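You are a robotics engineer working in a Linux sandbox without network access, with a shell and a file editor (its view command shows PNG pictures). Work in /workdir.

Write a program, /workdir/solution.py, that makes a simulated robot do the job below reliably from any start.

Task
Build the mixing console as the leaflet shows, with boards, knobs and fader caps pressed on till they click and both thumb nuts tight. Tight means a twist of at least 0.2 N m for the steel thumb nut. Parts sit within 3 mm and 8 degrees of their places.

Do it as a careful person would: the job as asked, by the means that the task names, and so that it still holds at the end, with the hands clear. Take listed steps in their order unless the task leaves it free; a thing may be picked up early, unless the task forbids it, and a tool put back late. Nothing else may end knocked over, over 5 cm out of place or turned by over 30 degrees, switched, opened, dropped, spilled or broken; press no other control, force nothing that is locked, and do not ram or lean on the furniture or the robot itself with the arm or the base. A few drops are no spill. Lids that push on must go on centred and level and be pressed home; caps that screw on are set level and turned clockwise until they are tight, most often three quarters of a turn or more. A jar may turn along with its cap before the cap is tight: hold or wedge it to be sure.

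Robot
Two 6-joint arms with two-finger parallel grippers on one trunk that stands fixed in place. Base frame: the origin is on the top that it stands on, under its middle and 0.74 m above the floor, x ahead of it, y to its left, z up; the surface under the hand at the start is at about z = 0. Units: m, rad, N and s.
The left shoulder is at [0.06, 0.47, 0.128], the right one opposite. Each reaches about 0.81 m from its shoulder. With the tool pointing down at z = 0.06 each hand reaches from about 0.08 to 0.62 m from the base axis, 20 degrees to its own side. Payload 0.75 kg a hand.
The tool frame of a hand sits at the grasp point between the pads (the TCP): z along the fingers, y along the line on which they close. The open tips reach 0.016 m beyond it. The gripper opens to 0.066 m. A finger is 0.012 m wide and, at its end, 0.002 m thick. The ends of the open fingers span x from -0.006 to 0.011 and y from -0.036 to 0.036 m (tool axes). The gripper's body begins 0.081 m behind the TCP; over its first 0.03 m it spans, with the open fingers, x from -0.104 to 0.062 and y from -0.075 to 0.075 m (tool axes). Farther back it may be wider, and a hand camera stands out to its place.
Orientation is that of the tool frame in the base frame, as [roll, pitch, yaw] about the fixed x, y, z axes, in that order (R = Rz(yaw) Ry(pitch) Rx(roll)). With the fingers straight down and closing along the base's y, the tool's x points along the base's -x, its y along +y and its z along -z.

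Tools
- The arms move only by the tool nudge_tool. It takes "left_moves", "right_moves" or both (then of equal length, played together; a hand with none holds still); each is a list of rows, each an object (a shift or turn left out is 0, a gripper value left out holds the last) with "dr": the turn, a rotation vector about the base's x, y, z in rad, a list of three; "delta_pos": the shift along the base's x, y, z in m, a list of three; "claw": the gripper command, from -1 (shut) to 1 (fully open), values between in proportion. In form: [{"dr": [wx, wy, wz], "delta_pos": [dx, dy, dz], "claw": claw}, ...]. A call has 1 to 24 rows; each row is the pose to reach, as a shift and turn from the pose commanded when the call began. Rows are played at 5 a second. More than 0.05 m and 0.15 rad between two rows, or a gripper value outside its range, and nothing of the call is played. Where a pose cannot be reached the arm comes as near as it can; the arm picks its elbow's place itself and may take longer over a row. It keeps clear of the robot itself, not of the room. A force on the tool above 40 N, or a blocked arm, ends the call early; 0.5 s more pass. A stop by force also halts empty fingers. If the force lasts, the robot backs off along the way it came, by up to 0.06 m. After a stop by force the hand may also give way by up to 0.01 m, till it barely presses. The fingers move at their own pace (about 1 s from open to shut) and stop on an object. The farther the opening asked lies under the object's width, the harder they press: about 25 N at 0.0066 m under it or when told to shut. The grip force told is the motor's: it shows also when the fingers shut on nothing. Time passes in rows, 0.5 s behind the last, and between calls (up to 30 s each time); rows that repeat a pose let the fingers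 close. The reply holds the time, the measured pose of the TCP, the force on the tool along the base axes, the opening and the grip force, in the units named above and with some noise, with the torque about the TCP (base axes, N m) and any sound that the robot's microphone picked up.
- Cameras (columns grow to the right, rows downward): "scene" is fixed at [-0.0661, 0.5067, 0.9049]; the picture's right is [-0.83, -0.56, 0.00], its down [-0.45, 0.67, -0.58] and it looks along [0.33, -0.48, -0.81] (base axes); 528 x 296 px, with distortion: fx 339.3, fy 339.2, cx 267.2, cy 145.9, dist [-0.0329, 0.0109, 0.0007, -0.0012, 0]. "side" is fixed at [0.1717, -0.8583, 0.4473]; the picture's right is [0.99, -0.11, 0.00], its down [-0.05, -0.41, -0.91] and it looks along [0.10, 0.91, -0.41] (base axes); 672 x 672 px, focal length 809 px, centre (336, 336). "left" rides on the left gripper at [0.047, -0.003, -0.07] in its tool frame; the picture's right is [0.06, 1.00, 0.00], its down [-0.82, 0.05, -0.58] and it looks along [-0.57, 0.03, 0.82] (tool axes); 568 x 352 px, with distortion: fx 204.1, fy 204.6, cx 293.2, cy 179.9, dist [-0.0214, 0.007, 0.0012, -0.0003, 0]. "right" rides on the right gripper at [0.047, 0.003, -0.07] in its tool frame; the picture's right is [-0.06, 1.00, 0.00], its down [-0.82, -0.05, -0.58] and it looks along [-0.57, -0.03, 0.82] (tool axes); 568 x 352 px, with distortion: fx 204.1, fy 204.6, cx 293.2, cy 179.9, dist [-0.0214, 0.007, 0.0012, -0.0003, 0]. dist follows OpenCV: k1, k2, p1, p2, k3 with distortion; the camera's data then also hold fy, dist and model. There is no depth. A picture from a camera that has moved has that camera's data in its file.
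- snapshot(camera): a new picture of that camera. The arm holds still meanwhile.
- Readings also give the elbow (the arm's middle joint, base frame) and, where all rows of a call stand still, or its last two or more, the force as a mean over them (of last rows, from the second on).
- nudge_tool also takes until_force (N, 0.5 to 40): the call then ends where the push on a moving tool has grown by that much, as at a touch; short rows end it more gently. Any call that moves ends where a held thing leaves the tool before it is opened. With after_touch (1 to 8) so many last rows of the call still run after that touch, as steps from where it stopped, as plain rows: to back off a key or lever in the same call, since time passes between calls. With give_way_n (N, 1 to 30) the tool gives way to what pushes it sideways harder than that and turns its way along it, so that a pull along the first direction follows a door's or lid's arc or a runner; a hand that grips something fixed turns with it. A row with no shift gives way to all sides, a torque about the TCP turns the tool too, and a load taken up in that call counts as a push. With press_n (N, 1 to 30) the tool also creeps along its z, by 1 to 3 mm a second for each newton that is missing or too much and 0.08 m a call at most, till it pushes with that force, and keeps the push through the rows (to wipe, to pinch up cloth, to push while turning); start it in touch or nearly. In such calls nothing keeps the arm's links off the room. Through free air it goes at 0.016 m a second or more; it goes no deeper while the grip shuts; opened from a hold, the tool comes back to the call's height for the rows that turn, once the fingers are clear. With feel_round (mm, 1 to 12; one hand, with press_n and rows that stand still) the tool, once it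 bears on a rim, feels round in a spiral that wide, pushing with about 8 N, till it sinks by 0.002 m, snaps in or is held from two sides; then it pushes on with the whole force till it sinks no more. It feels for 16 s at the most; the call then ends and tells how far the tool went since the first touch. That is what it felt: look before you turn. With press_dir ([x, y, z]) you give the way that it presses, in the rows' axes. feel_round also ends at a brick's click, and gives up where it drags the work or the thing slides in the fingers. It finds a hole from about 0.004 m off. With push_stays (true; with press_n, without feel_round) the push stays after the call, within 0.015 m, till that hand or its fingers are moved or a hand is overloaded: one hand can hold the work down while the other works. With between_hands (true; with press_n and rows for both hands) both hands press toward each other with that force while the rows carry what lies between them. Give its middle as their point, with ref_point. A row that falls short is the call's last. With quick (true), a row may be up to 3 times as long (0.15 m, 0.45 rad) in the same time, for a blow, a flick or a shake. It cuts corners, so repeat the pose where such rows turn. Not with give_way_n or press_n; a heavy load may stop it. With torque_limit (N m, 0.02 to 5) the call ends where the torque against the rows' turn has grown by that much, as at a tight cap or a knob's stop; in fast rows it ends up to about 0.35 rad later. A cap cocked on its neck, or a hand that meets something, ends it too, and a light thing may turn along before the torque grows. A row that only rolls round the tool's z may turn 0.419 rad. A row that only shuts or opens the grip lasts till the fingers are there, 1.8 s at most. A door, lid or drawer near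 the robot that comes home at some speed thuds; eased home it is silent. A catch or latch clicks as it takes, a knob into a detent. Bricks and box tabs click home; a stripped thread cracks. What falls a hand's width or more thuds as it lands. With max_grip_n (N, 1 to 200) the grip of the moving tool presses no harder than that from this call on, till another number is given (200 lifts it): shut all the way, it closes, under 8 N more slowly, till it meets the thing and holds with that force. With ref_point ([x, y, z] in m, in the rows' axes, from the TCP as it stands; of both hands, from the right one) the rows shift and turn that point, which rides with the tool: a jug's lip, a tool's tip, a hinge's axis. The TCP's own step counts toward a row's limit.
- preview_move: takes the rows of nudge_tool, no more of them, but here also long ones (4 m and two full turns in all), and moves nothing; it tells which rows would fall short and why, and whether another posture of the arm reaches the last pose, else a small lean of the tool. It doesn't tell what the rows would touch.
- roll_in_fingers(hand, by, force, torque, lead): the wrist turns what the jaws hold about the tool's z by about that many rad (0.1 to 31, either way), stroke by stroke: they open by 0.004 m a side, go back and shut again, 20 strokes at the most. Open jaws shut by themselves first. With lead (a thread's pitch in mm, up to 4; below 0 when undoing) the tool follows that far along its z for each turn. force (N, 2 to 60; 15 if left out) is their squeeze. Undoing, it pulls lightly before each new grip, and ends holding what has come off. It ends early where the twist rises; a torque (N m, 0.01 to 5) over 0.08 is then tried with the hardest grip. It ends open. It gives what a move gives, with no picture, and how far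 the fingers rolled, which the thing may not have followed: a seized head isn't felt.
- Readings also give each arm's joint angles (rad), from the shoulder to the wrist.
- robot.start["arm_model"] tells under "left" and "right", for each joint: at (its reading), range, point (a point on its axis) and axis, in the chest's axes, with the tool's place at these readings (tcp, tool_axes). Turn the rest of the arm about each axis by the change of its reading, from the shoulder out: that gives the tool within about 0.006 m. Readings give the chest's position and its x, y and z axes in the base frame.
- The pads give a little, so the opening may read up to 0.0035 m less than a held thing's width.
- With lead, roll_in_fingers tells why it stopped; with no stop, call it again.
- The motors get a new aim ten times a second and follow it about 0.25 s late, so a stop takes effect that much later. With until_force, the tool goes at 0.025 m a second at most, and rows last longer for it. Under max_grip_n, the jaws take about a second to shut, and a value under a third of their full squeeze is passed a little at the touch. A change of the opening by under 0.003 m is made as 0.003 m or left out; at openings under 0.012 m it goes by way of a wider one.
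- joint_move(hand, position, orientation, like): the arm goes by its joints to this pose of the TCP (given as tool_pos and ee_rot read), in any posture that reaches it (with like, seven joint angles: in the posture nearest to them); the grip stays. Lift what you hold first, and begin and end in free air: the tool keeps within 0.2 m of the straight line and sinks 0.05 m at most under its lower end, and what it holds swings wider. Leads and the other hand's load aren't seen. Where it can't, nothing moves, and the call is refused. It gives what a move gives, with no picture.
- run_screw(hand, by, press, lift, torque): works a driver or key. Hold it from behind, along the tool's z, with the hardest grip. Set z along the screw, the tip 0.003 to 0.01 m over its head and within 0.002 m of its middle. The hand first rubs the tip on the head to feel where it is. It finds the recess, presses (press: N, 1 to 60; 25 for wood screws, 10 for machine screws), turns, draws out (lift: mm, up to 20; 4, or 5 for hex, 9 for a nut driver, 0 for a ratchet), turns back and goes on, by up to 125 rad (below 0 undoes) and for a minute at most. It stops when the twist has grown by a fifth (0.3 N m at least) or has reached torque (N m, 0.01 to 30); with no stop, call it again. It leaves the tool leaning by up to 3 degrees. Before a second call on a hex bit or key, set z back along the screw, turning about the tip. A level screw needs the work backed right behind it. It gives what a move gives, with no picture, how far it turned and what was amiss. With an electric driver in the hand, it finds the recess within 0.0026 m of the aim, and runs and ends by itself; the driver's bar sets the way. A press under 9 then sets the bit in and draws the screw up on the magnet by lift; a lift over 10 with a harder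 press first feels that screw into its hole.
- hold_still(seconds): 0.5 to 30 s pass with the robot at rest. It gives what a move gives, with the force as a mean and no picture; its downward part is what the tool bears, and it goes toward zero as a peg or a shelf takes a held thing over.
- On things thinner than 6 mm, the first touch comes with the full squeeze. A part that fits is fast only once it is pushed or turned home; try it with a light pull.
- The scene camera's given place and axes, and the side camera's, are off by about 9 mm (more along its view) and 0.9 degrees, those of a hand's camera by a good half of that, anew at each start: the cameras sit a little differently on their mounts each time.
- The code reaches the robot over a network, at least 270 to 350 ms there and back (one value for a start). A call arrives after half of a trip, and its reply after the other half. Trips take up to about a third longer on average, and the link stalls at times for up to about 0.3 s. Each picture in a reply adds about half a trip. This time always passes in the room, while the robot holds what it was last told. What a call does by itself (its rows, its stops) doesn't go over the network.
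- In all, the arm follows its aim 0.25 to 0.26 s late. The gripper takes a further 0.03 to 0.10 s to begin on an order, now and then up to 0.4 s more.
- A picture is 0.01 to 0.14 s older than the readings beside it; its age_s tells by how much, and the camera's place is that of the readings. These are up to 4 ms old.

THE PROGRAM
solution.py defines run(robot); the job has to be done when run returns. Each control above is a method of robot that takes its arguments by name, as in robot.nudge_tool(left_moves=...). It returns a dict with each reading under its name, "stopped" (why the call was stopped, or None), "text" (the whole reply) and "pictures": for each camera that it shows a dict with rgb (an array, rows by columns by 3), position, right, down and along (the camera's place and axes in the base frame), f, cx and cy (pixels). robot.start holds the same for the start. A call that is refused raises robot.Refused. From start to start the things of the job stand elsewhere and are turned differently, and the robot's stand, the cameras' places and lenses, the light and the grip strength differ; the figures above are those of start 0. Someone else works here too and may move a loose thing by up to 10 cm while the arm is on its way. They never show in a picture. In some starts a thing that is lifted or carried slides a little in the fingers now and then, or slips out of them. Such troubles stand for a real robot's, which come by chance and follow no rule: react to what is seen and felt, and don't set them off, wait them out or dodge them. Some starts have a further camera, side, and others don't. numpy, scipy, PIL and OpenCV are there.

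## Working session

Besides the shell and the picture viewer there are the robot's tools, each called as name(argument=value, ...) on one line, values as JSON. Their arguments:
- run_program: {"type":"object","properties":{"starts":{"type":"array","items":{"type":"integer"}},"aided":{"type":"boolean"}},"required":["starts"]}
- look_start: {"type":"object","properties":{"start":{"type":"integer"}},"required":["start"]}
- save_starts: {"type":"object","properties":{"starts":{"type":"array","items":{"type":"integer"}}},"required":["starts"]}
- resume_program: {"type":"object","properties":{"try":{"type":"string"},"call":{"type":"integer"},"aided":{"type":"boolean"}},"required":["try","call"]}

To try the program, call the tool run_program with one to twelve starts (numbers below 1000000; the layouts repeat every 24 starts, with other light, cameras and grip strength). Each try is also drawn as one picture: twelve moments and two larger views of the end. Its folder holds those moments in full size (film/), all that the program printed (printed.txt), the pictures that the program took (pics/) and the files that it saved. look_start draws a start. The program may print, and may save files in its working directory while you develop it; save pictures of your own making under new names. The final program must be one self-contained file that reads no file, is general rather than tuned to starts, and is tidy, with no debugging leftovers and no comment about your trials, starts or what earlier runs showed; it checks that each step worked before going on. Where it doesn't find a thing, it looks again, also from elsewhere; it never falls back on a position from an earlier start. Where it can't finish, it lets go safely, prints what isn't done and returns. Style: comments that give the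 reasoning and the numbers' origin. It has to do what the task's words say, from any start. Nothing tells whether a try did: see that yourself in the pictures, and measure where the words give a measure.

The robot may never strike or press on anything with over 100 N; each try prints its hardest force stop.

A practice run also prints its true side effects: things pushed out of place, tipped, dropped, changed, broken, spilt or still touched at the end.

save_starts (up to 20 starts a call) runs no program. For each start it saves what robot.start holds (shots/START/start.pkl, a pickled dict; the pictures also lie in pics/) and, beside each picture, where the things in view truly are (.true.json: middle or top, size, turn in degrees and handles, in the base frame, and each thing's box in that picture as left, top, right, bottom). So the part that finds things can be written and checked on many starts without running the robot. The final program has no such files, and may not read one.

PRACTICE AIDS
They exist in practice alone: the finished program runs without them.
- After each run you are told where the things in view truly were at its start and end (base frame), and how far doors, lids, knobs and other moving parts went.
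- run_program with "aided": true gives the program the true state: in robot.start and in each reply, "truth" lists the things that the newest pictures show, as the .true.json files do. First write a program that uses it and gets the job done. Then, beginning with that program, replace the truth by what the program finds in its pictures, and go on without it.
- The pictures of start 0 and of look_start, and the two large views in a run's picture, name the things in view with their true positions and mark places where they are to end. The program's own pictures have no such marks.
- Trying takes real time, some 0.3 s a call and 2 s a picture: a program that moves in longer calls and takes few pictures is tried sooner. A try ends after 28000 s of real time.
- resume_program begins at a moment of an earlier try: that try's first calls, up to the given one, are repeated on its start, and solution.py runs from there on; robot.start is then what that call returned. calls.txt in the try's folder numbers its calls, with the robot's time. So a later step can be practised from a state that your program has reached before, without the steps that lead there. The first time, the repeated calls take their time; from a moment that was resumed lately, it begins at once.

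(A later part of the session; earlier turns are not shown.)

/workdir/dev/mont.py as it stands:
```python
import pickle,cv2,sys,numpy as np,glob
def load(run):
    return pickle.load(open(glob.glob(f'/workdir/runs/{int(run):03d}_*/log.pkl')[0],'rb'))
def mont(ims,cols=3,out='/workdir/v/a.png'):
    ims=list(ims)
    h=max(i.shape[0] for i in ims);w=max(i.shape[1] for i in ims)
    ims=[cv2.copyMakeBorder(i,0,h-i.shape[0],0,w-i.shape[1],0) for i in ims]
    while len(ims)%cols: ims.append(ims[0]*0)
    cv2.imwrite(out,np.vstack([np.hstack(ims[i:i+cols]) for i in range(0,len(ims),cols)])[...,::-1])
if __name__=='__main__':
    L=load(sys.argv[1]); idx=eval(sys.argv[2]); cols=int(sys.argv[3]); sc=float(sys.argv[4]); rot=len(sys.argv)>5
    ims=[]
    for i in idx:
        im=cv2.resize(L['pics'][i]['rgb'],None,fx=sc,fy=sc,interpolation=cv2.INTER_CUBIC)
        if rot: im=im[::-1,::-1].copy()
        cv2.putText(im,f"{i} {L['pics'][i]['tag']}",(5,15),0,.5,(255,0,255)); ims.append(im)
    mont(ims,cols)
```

run_program(starts=[2,3,7,20], aided=true)

```text
start 2: the program ran to its end; ended at 312 s after 197 calls; force stops 0; side effects: none; picture: runs/006_start2/film.png
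truly, at the start (base frame, m): console case middle [0.24, 0.031, 0.024], turned -97.0 degrees; needle meter middle [0.353, -0.343, 0.011], turned -75.0 degrees; faceplate middle [0.244, 0.364, 0.014], turned -93.0 degrees; red channel board middle [0.254, -0.221, 0.016], turned -91.0 degrees; yellow channel board middle [0.201, -0.153, 0.016], turned -87.0 degrees; green channel board middle [0.25, -0.273, 0.016], turned -90.0 degrees; blue channel board middle [0.236, -0.372, 0.016], turned -63.0 degrees; steel thumb nut middle [0.383, -0.085, 0.007], turned -90.0 degrees; steel thumb nut middle [0.386, -0.267, 0.007], turned -89.0 degrees; red fader cap middle [0.344, -0.195, 0.007], turned -98.0 degrees; console knob middle [0.397, 0.24, 0.009], turned -81.0 degrees; yellow fader cap middle [0.391, -0.228, 0.007], turned -104.0 degrees; console knob middle [0.481, 0.28, 0.009], turned -69.0 degrees; green fader cap middle [0.34, -0.141, 0.007], turned -126.0 degrees; console knob middle [0.352, 0.207, 0.009], turned -75.0 degrees; blue fader cap middle [0.339, -0.266, 0.007], turned -113.0 degrees
truly, at the end (base frame, m): console case middle [0.24, 0.031, 0.024], turned -97.0 degrees; needle meter middle [0.353, -0.343, 0.011], turned -75.0 degrees; faceplate middle [0.244, 0.364, 0.014], turned -93.0 degrees; red channel board middle [0.254, -0.221, 0.016], turned -91.0 degrees; yellow channel board middle [0.201, -0.153, 0.016], turned -87.0 degrees; green channel board middle [0.25, -0.273, 0.016], turned -90.0 degrees; blue channel board middle [0.236, -0.372, 0.016], turned -63.0 degrees; steel thumb nut middle [0.383, -0.085, 0.007], turned -90.0 degrees; steel thumb nut middle [0.386, -0.267, 0.007], turned -89.0 degrees; red fader cap middle [0.344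, -0.195, 0.007], turned -98.0 degrees; console knob middle [0.397, 0.24, 0.009], turned -81.0 degrees; yellow fader cap middle [0.391, -0.228, 0.007], turned -104.0 degrees; console knob middle [0.481, 0.28, 0.009], turned -69.0 degrees; green fader cap middle [0.34, -0.141, 0.007], turned -126.0 degrees; console knob middle [0.352, 0.207, 0.009], turned -75.0 degrees; blue fader cap middle [0.339, -0.266, 0.007], turned -113.0 degrees
/workdir/runs/006_start2 2 True 1798104874.452053
1798105147.993389

start 3: the program ran to its end; ended at 322 s after 197 calls; force stops 0; side effects: none; picture: runs/006_start3/film.png
truly, at the start (base frame, m): console case middle [0.242, -0.011, 0.024], turned -91.0 degrees; needle meter middle [0.398, -0.374, 0.011], turned -94.0 degrees; faceplate middle [0.277, 0.298, 0.014], turned -92.0 degrees; red channel board middle [0.226, -0.25, 0.016], turned -96.0 degrees; yellow channel board middle [0.264, -0.181, 0.016], turned -86.0 degrees; green channel board middle [0.229, -0.317, 0.016], turned -85.0 degrees; blue channel board middle [0.224, -0.414, 0.016], turned -113.0 degrees; steel thumb nut middle [0.403, -0.224, 0.007], turned -79.0 degrees; steel thumb nut middle [0.425, -0.295, 0.007], turned -79.0 degrees; red fader cap middle [0.4, -0.144, 0.007], turned -59.0 degrees; console knob middle [0.358, 0.077, 0.009], turned -119.0 degrees; yellow fader cap middle [0.316, -0.235, 0.007], turned -52.0 degrees; console knob middle [0.417, 0.324, 0.009], turned -75.0 degrees; green fader cap middle [0.413, -0.183, 0.007], turned -90.0 degrees; console knob middle [0.411, 0.161, 0.009], turned -114.0 degrees; blue fader cap middle [0.318, -0.324, 0.007], turned -76.0 degrees
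truly, at the end (base frame, m): console case middle [0.241, -0.011, 0.024], turned -91.0 degrees; needle meter middle [0.398, -0.374, 0.011], turned -94.0 degrees; faceplate middle [0.277, 0.298, 0.014], turned -92.0 degrees; red channel board middle [0.226, -0.25, 0.016], turned -96.0 degrees; yellow channel board middle [0.264, -0.181, 0.016], turned -86.0 degrees; green channel board middle [0.229, -0.317, 0.016], turned -85.0 degrees; blue channel board middle [0.224, -0.414, 0.016], turned -113.0 degrees; steel thumb nut middle [0.403, -0.224, 0.007], turned -79.0 degrees; steel thumb nut middle [0.425, -0.295, 0.007], turned -79.0 degrees; red fader cap middle [0.4, -0.144, 0.007], turned -59.0 degrees; console knob middle [0.358, 0.077, 0.009], turned -119.0 degrees; yellow fader cap middle [0.316, -0.235, 0.007], turned -52.0 degrees; console knob middle [0.417, 0.324, 0.009], turned -75.0 degrees; green fader cap middle [0.413, -0.183, 0.007], turned -90.0 degrees; console knob middle [0.411, 0.161, 0.009], turned -114.0 degrees; blue fader cap middle [0.318, -0.324, 0.007], turned -76.0 degrees
/workdir/runs/006_start3 2 True 1798104872.8000338
1798105152.3643897

start 7: the program ran to its end; ended at 319 s after 195 calls; force stops 0; side effects: none; picture: runs/006_start7/film.png
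truly, at the start (base frame, m): console case middle [0.27, -0.005, 0.024], turned -87.0 degrees; needle meter middle [0.466, -0.386, 0.011], turned -113.0 degrees; faceplate middle [0.246, 0.305, 0.014], turned -104.0 degrees; red channel board middle [0.116, -0.179, 0.016], turned -87.0 degrees; yellow channel board middle [0.251, -0.239, 0.016], turned -103.0 degrees; green channel board middle [0.186, -0.32, 0.016], turned -87.0 degrees; blue channel board middle [0.238, -0.432, 0.016], turned -100.0 degrees; steel thumb nut middle [0.393, -0.194, 0.007], turned -82.0 degrees; steel thumb nut middle [0.393, -0.312, 0.007], turned -107.0 degrees; red fader cap middle [0.385, -0.252, 0.007], turned -77.0 degrees; console knob middle [0.462, 0.135, 0.009], turned -98.0 degrees; yellow fader cap middle [0.31, -0.332, 0.007], turned -96.0 degrees; console knob middle [0.465, 0.293, 0.009], turned -102.0 degrees; green fader cap middle [0.343, -0.188, 0.007], turned -103.0 degrees; console knob middle [0.399, 0.223, 0.009], turned -126.0 degrees; blue fader cap middle [0.277, -0.172, 0.007], turned -65.0 degrees
truly, at the end (base frame, m): console case middle [0.27, -0.005, 0.024], turned -87.0 degrees; needle meter middle [0.466, -0.386, 0.011], turned -113.0 degrees; faceplate middle [0.246, 0.305, 0.014], turned -104.0 degrees; red channel board middle [0.116, -0.179, 0.016], turned -87.0 degrees; yellow channel board middle [0.251, -0.239, 0.016], turned -103.0 degrees; green channel board middle [0.186, -0.32, 0.016], turned -87.0 degrees; blue channel board middle [0.238, -0.432, 0.016], turned -100.0 degrees; steel thumb nut middle [0.393, -0.194, 0.007], turned -82.0 degrees; steel thumb nut middle [0.393, -0.312, 0.007], turned -107.0 degrees; red fader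 cap middle [0.385, -0.252, 0.007], turned -77.0 degrees; console knob middle [0.462, 0.148, 0.009], turned -95.0 degrees; yellow fader cap middle [0.31, -0.332, 0.007], turned -96.0 degrees; console knob middle [0.465, 0.293, 0.009], turned -102.0 degrees; green fader cap middle [0.343, -0.188, 0.007], turned -103.0 degrees; console knob middle [0.399, 0.223, 0.009], turned -126.0 degrees; blue fader cap middle [0.277, -0.172, 0.007], turned -65.0 degrees
/workdir/runs/006_start7 2 True 1798104872.8310635
stopped stopped in row 9 (left hand): the arm was blocked (upper arm on something outside); the commanded pose is now the measured one
skip console knob
1798105150.130475

start 20: the program ran to its end; ended at 327 s after 193 calls; force stops 0; side effects: none; picture: runs/006_start20/film.png
truly, at the start (base frame, m): console case middle [0.273, 0.039, 0.024], turned -87.0 degrees; needle meter middle [0.376, -0.363, 0.011], turned -54.0 degrees; faceplate middle [0.274, 0.34, 0.014], turned -95.0 degrees; red channel board middle [0.22, -0.204, 0.016], turned -82.0 degrees; yellow channel board middle [0.216, -0.145, 0.016], turned -92.0 degrees; green channel board middle [0.214, -0.269, 0.016], turned -93.0 degrees; blue channel board middle [0.218, -0.35, 0.016], turned -67.0 degrees; steel thumb nut middle [0.398, -0.05, 0.007], turned -109.0 degrees; steel thumb nut middle [0.398, -0.171, 0.007], turned -98.0 degrees; red fader cap middle [0.325, -0.172, 0.007], turned -96.0 degrees; console knob middle [0.439, 0.244, 0.009], turned -81.0 degrees; yellow fader cap middle [0.404, -0.266, 0.007], turned -94.0 degrees; console knob middle [0.471, 0.391, 0.009], turned -66.0 degrees; green fader cap middle [0.332, -0.125, 0.007], turned -93.0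 degrees; console knob middle [0.501, 0.245, 0.009], turned -121.0 degrees; blue fader cap middle [0.397, -0.226, 0.007], turned -93.0 degrees
truly, at the end (base frame, m): console case middle [0.272, 0.038, 0.024], turned -87.0 degrees; needle meter middle [0.376, -0.363, 0.011], turned -54.0 degrees; faceplate middle [0.274, 0.34, 0.014], turned -95.0 degrees; red channel board middle [0.22, -0.204, 0.016], turned -82.0 degrees; yellow channel board middle [0.216, -0.145, 0.016], turned -92.0 degrees; green channel board middle [0.214, -0.269, 0.016], turned -93.0 degrees; blue channel board middle [0.218, -0.35, 0.016], turned -67.0 degrees; steel thumb nut middle [0.398, -0.05, 0.007], turned -109.0 degrees; steel thumb nut middle [0.398, -0.171, 0.007], turned -98.0 degrees; red fader cap middle [0.357, -0.263, 0.007], turned -87.0 degrees; console knob middle [0.439, 0.244, 0.009], turned -81.0 degrees; yellow fader cap middle [0.404, -0.266, 0.007], turned -94.0 degrees; console knob middle [0.471, 0.391, 0.009], turned -66.0 degrees; green fader cap middle [0.332, -0.125, 0.007], turned -93.0 degrees; console knob middle [0.501, 0.245, 0.009], turned -121.0 degrees; blue fader cap middle [0.397, -0.226, 0.007], turned -93.0 degrees
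/workdir/runs/006_start20 2 True 1798104872.7392755
skip case
skip steel
1798105151.0490608
```

```bash
cd /workdir; sed -i "s|glob.glob(f'/workdir/runs/{int(run):03d}_\*/log.pkl')\[0\]|rundir(run)+'/log.pkl'|; s|^def load|def rundir(run):\n    a=str(run).split('.')\n    return glob.glob(f'/workdir/runs/{int(a[0]):03d}_'+('start'+a[1] if len(a)>1 else '*'))[0]\ndef load|" dev/mont.py; df -h /workdir; which gcc cc; python3 dev/mont.py 6.2 'range(2,20)' 3 1.2 r; cp v/a.png v/b.png;  python3 dev/mont.py 6.2 'range(20,38)' 3 1.2 r
```

```text
Filesystem      Size  Used Avail Use% Mounted on
/dev/vda        252G  1.9G   80G   3% /which: no gcc in (/usr/local/sbin:/usr/local/bin:/usr/sbin:/usr/bin:/sbin:/bin)
which: no cc in (/usr/local/sbin:/usr/local/bin:/usr/sbin:/usr/bin:/sbin:/bin)
```

View /workdir/v/b.png

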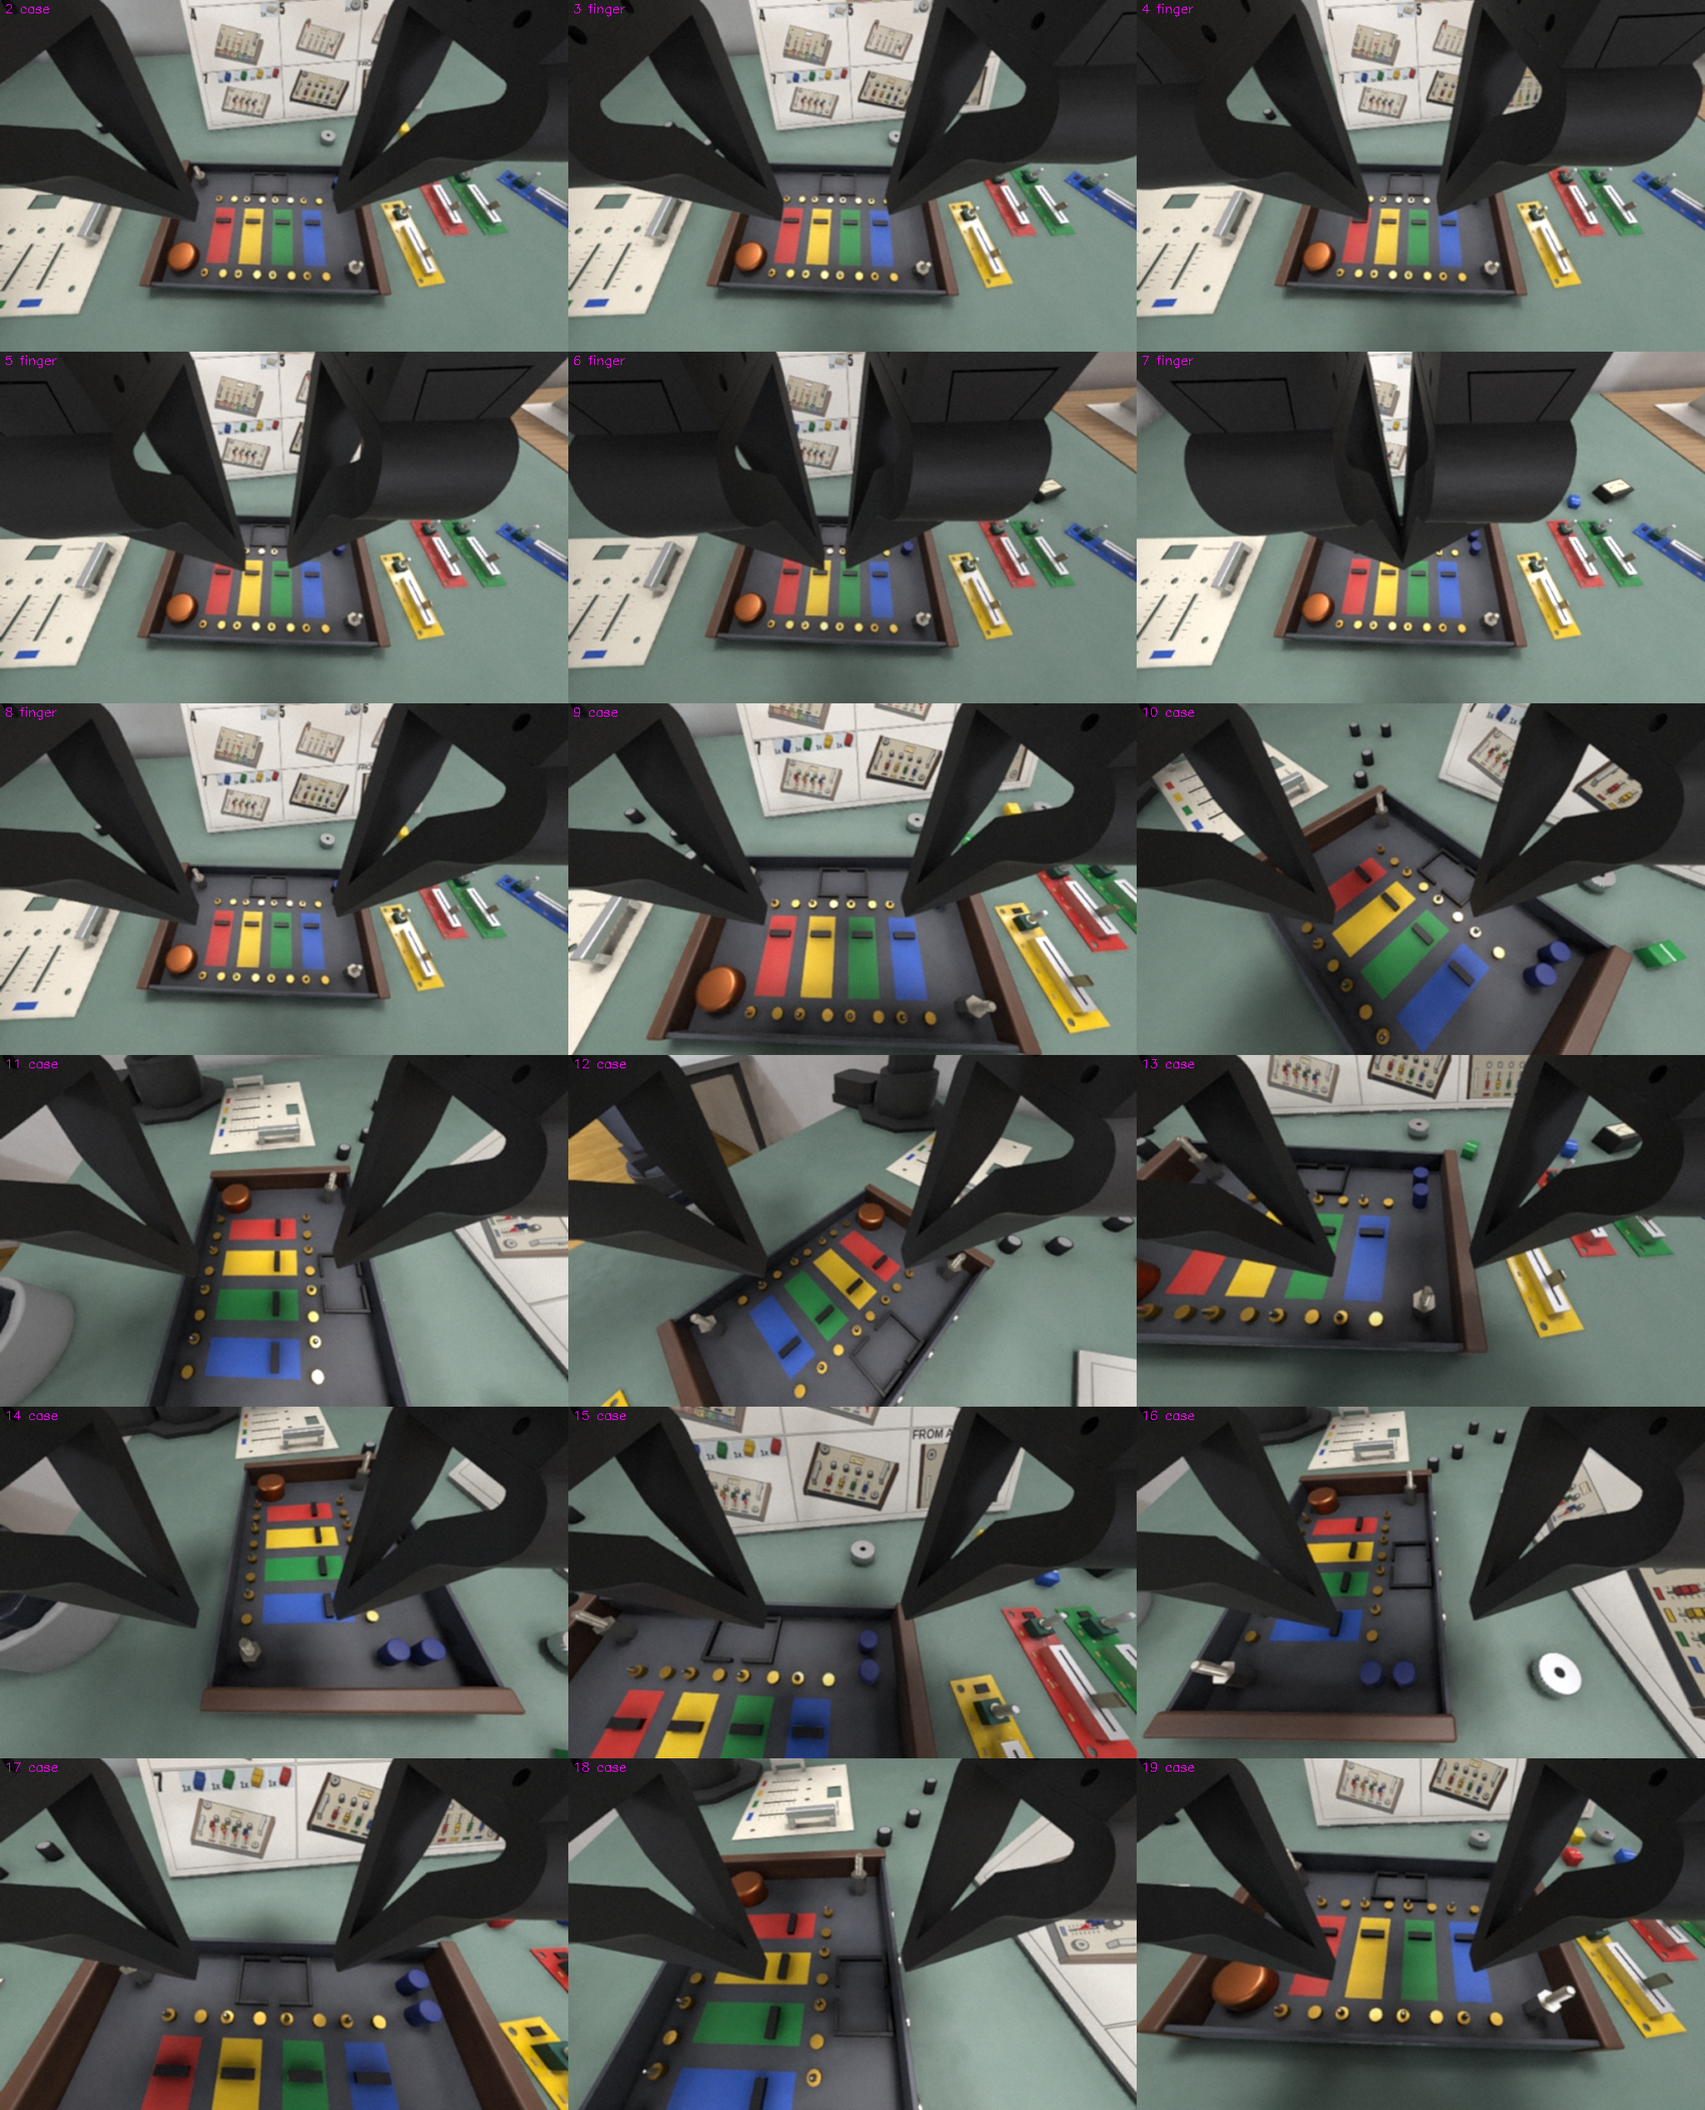

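View /workdir/v/a.png

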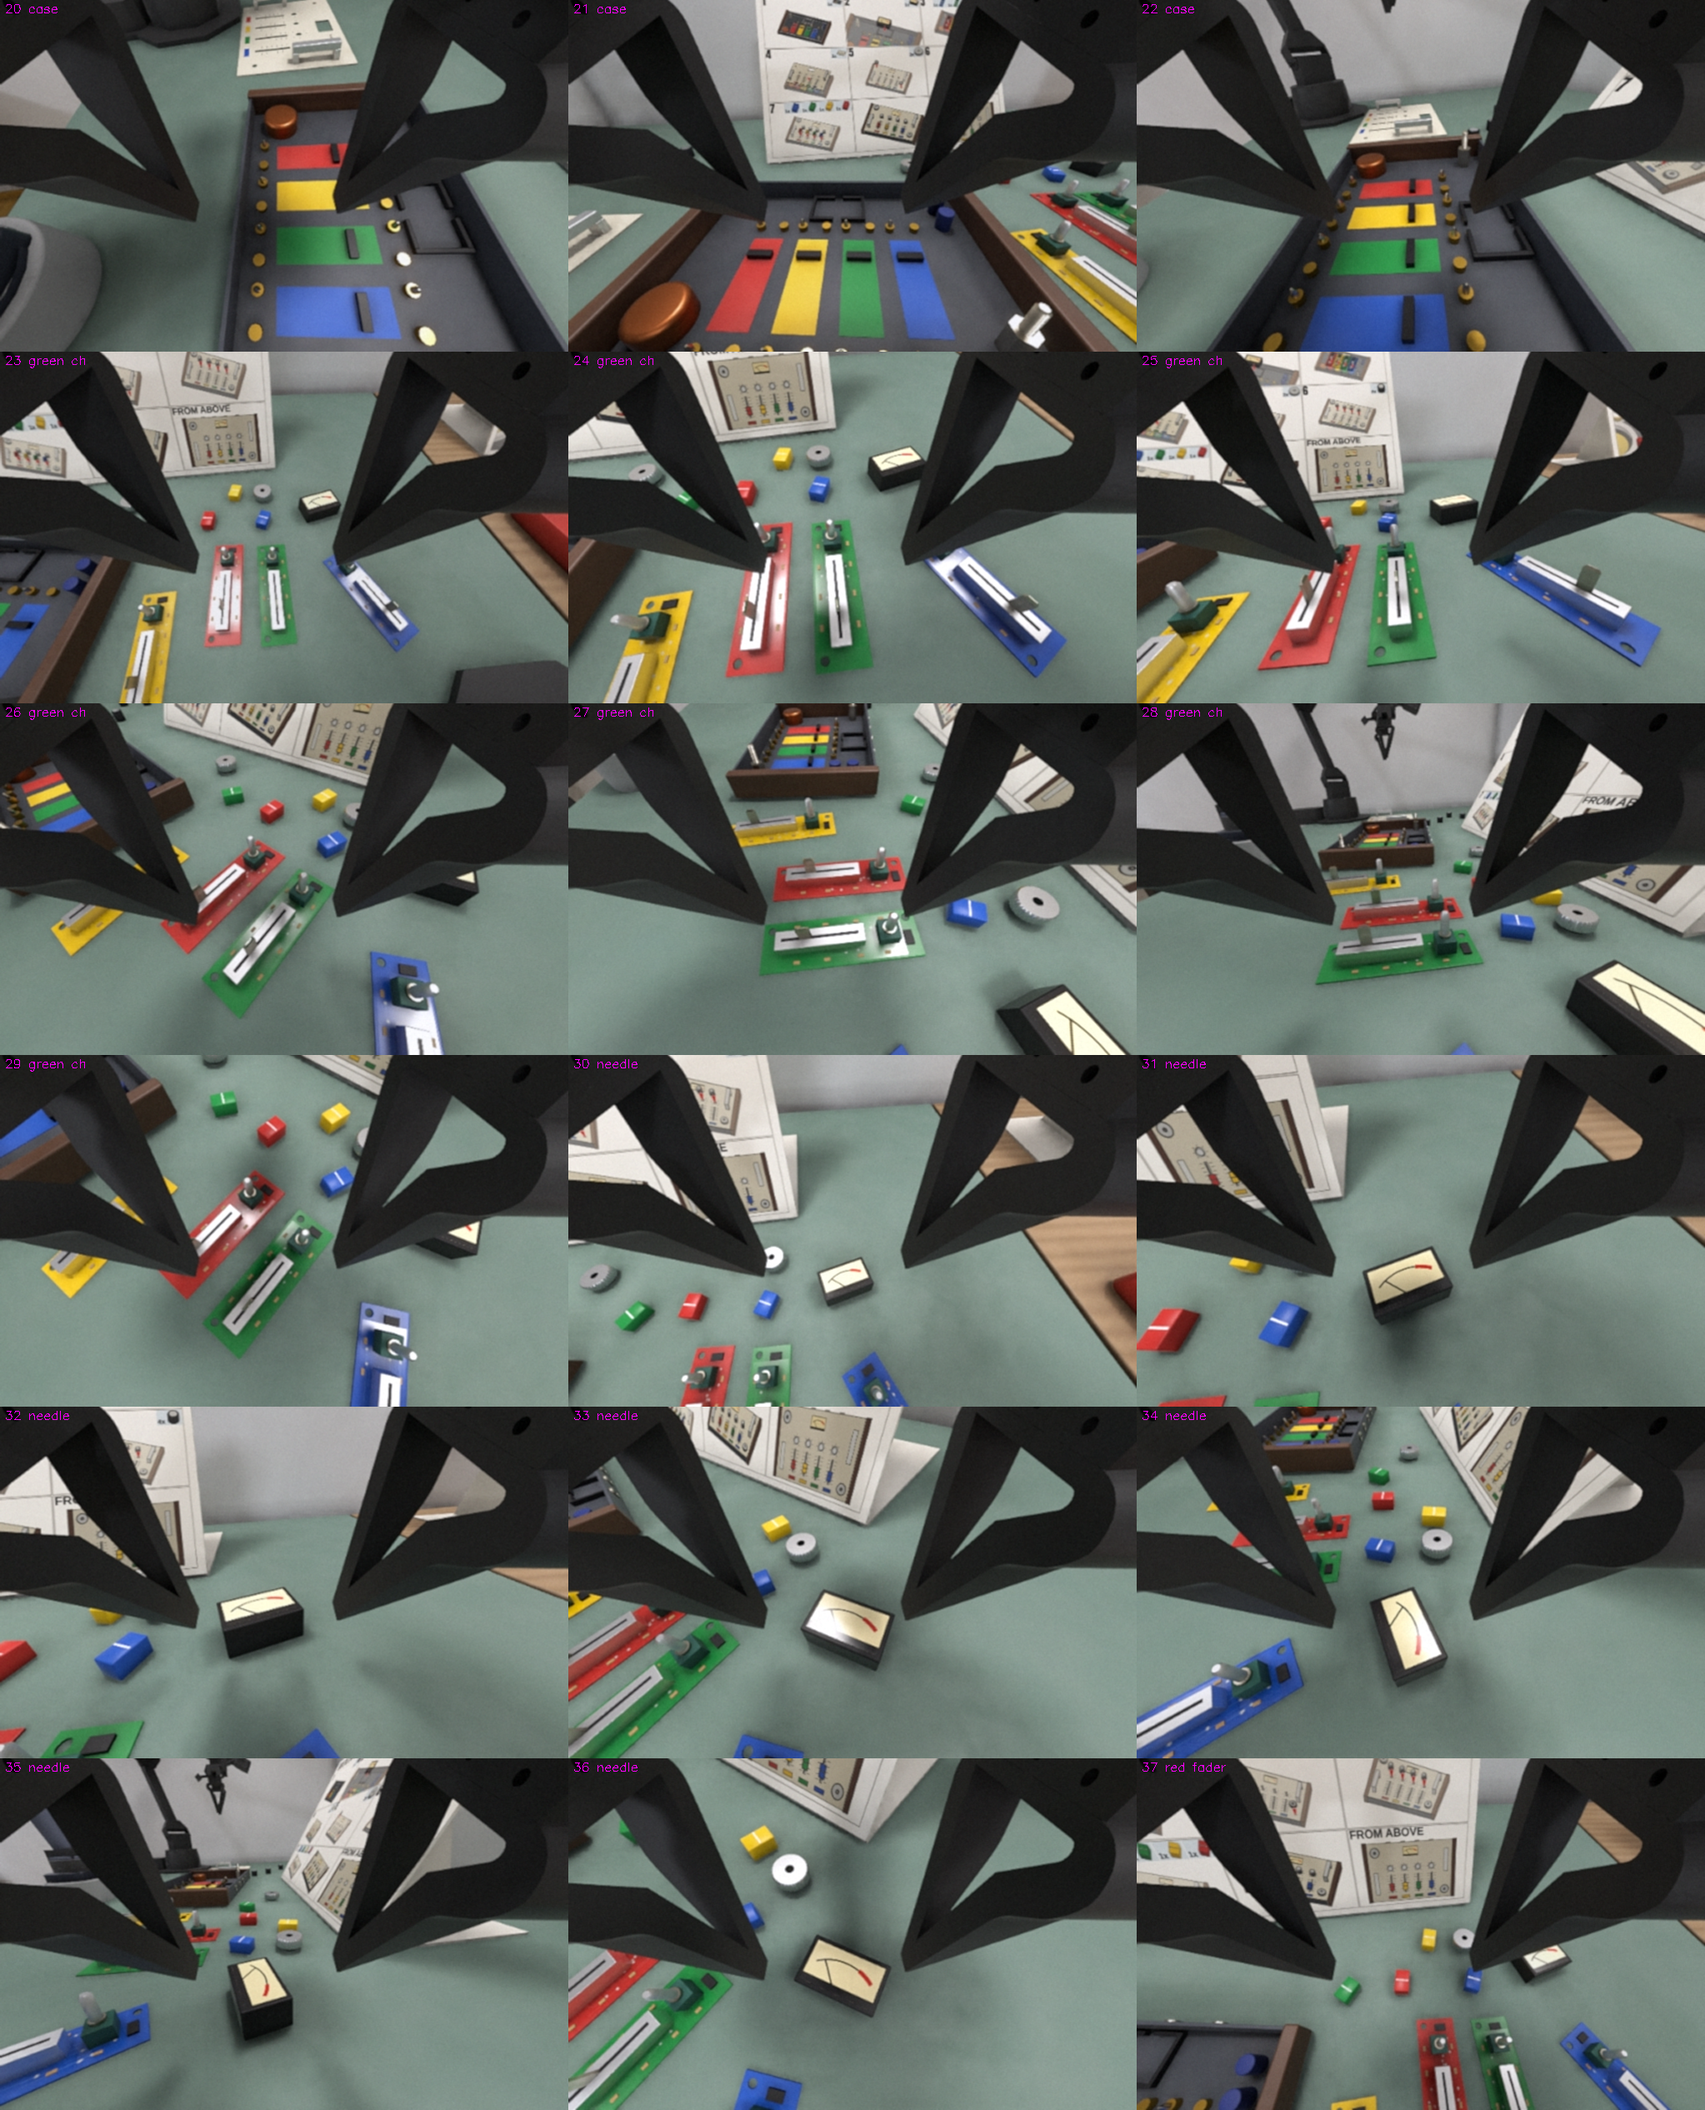

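```bash
cd /workdir; python3 - <<'E'
import sys; sys.path.insert(0,'dev')
from mont import *
ims=[]
for s in (2,3,7,20):
    L=load(f'6.{s}')
    print(s,[(i,p['tag']) for i,p in enumerate(L['pics']) if i==0 or p['tag']!=L['pics'][i-1]['tag']])
    f=[p for p in L['pics'] if p['tag']=='face'][1]; g=[p for p in L['pics'] if p['tag']=='green ch'][4]
    ims+=[cv2.resize(p['rgb'][::-1,::-1],None,fx=1.5,fy=1.5,interpolation=cv2.INTER_CUBIC) for p in(f,g)]
mont(ims,2)
E
```

```text
2 [(0, ''), (2, 'case'), (3, 'finger'), (9, 'case'), (23, 'green ch'), (30, 'needle'), (37, 'red fader'), (44, 'steel'), (51, 'case'), (52, 'finger'), (58, 'case'), (72, 'face'), (87, 'console knob')]
3 [(0, ''), (2, 'case'), (3, 'finger'), (9, 'case'), (23, 'green ch'), (30, 'needle'), (37, 'red fader'), (44, 'steel'), (51, 'case'), (52, 'finger'), (58, 'case'), (72, 'face'), (87, 'console knob')]
7 [(0, ''), (2, 'case'), (3, 'finger'), (9, 'case'), (23, 'green ch'), (30, 'needle'), (37, 'red fader'), (44, 'steel'), (51, 'case'), (52, 'finger'), (58, 'case'), (72, 'face'), (87, 'console knob')]
20 [(0, ''), (2, 'finger'), (8, 'case'), (22, 'green ch'), (29, 'needle'), (36, 'red fader'), (43, 'steel'), (49, 'case'), (50, 'finger'), (56, 'case'), (70, 'face'), (85, 'console knob')]
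```

View /workdir/v/a.png

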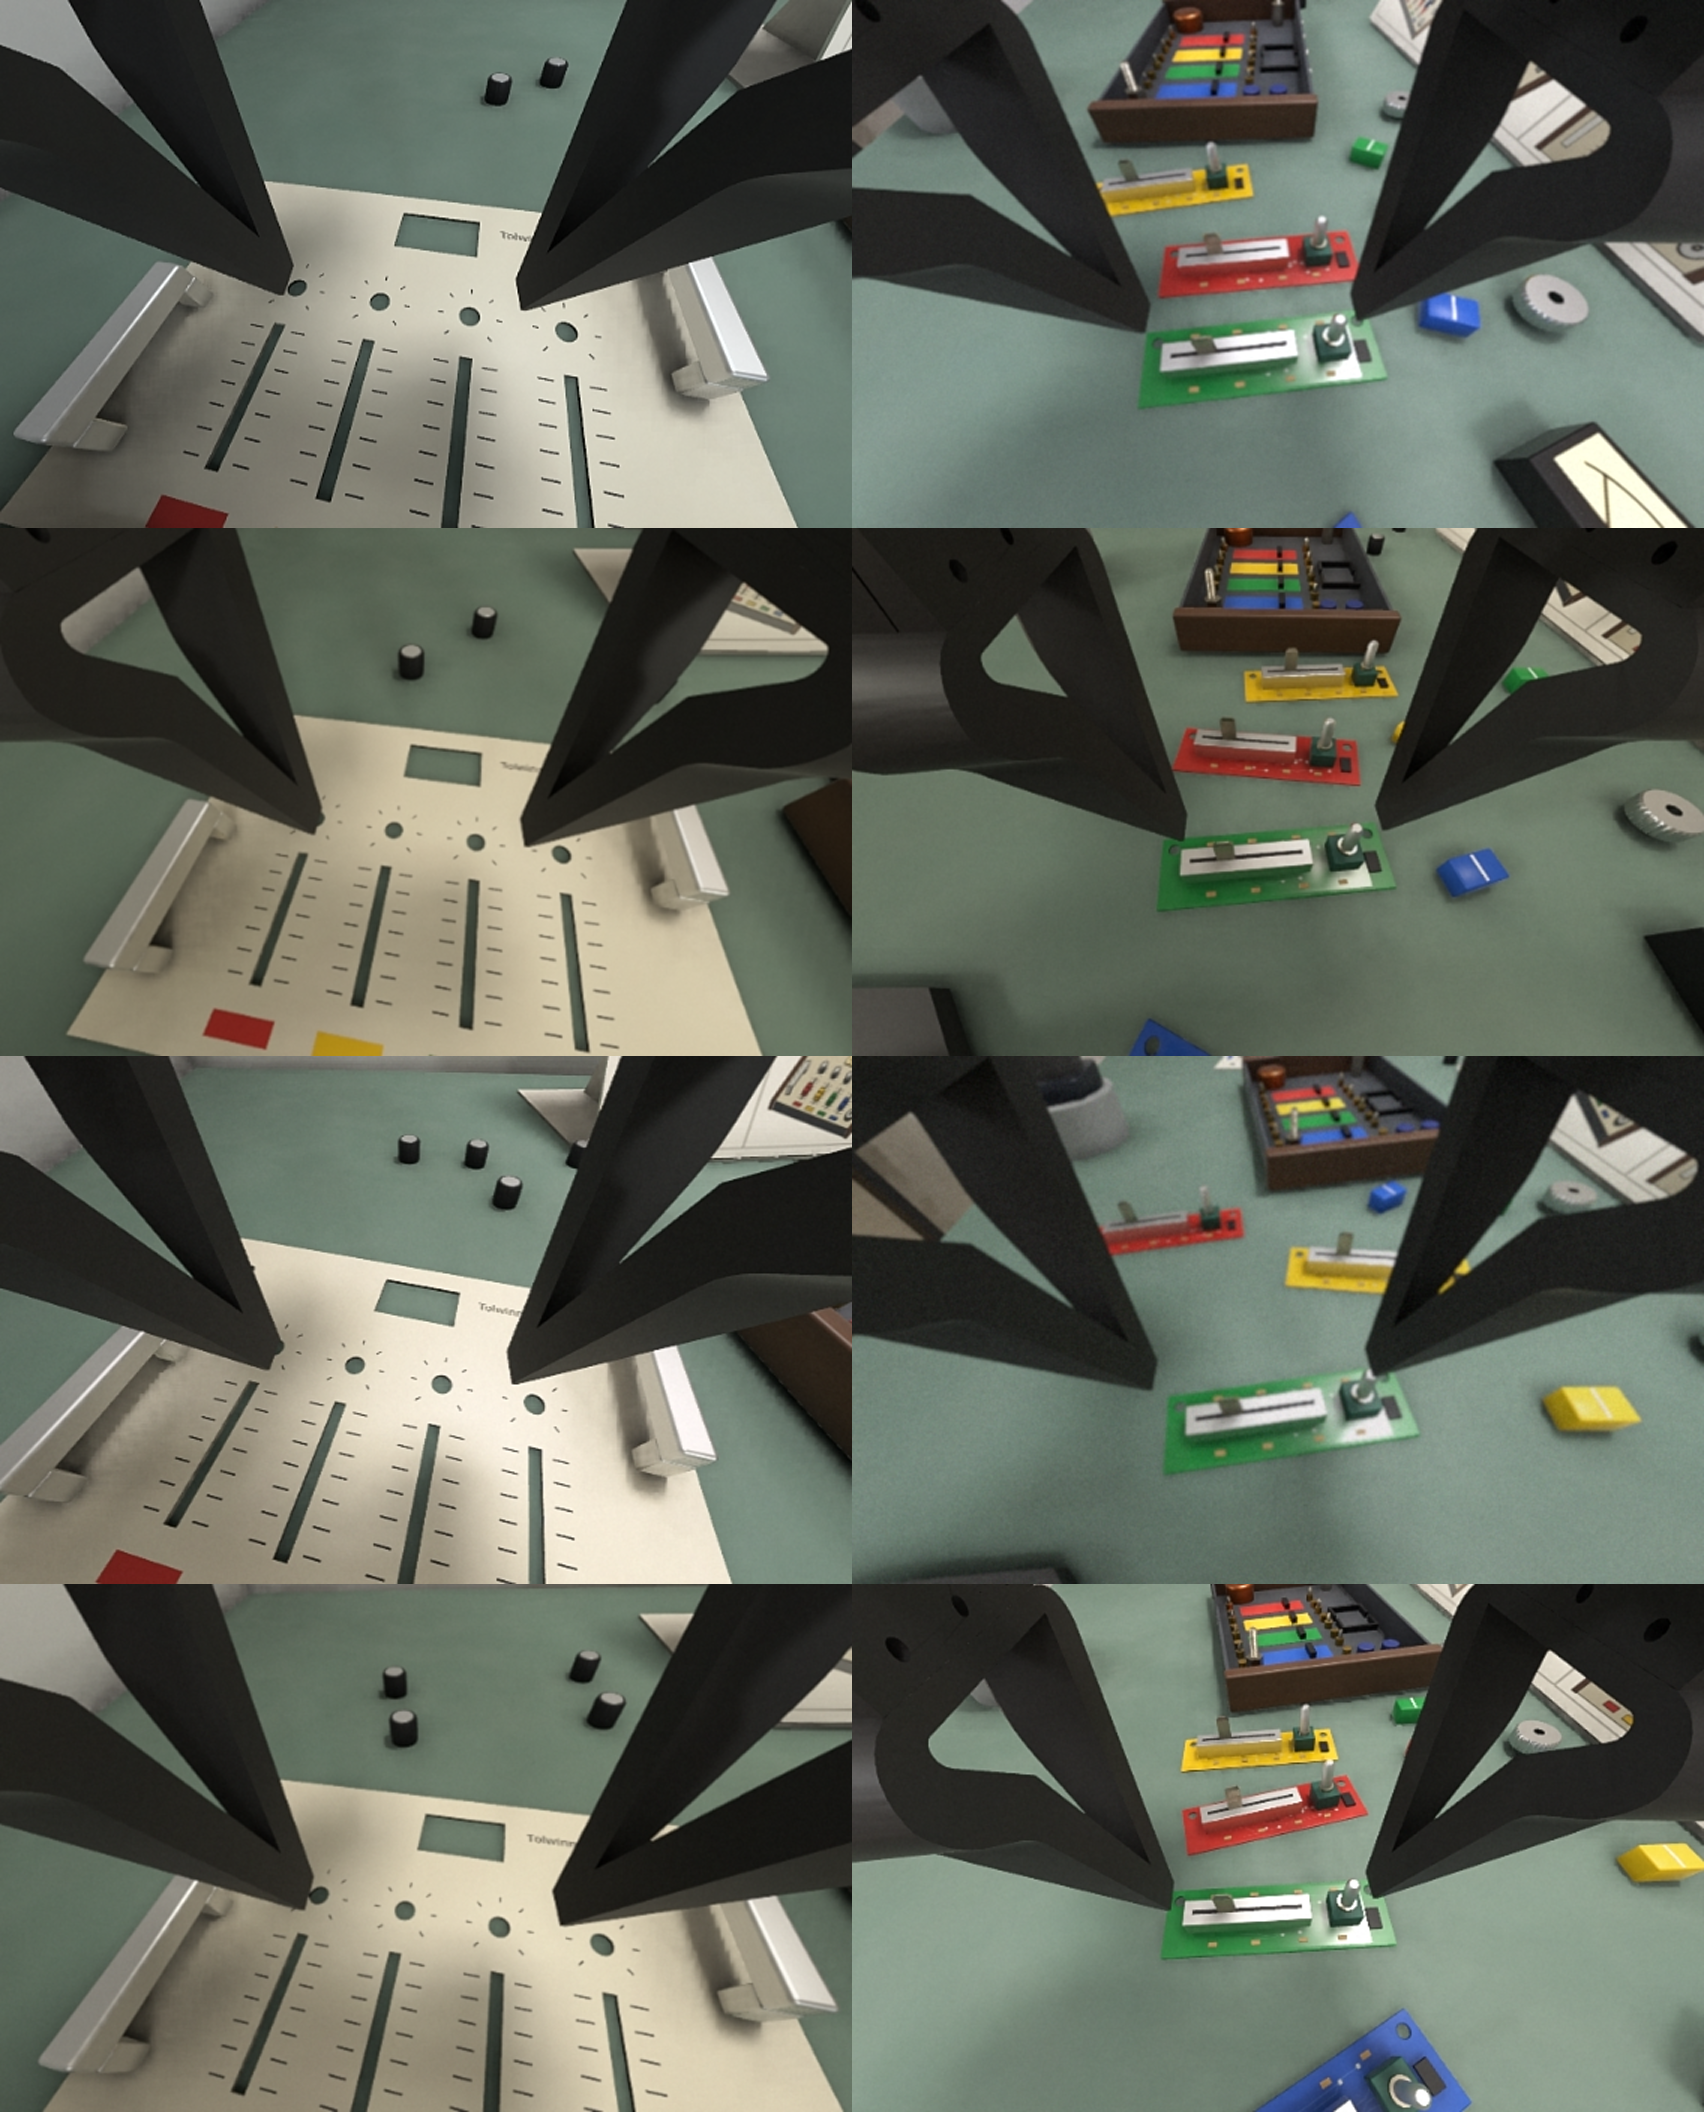

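```bash
cd /workdir; python3 - <<'E'
import sys; sys.path.insert(0,'dev')
from mont import *
L=load('6.20'); L2=load('6.2')
def crop(p,w=70,h=55,s=4.5,c=(275,235)):
    im=p['rgb'][::-1,::-1]; return cv2.resize(im[c[1]-h:c[1]+h,c[0]-w:c[0]+w],None,fx=s,fy=s,interpolation=cv2.INTER_CUBIC)
mont([crop(L['pics'][i]) for i in (30,31,34,37,38,41,44,45,48)]+[crop(L2['pics'][i]) for i in (88,89,93)],3)
mont([cv2.resize(L['pics'][i]['rgb'][::-1,::-1][100:,60:-60],None,fx=2.2,fy=2.2,interpolation=cv2.INTER_CUBIC) for i in (14,15,16,18,20,21,23,27)],2,'v/b.png')
E
```

```text
(no output)
```

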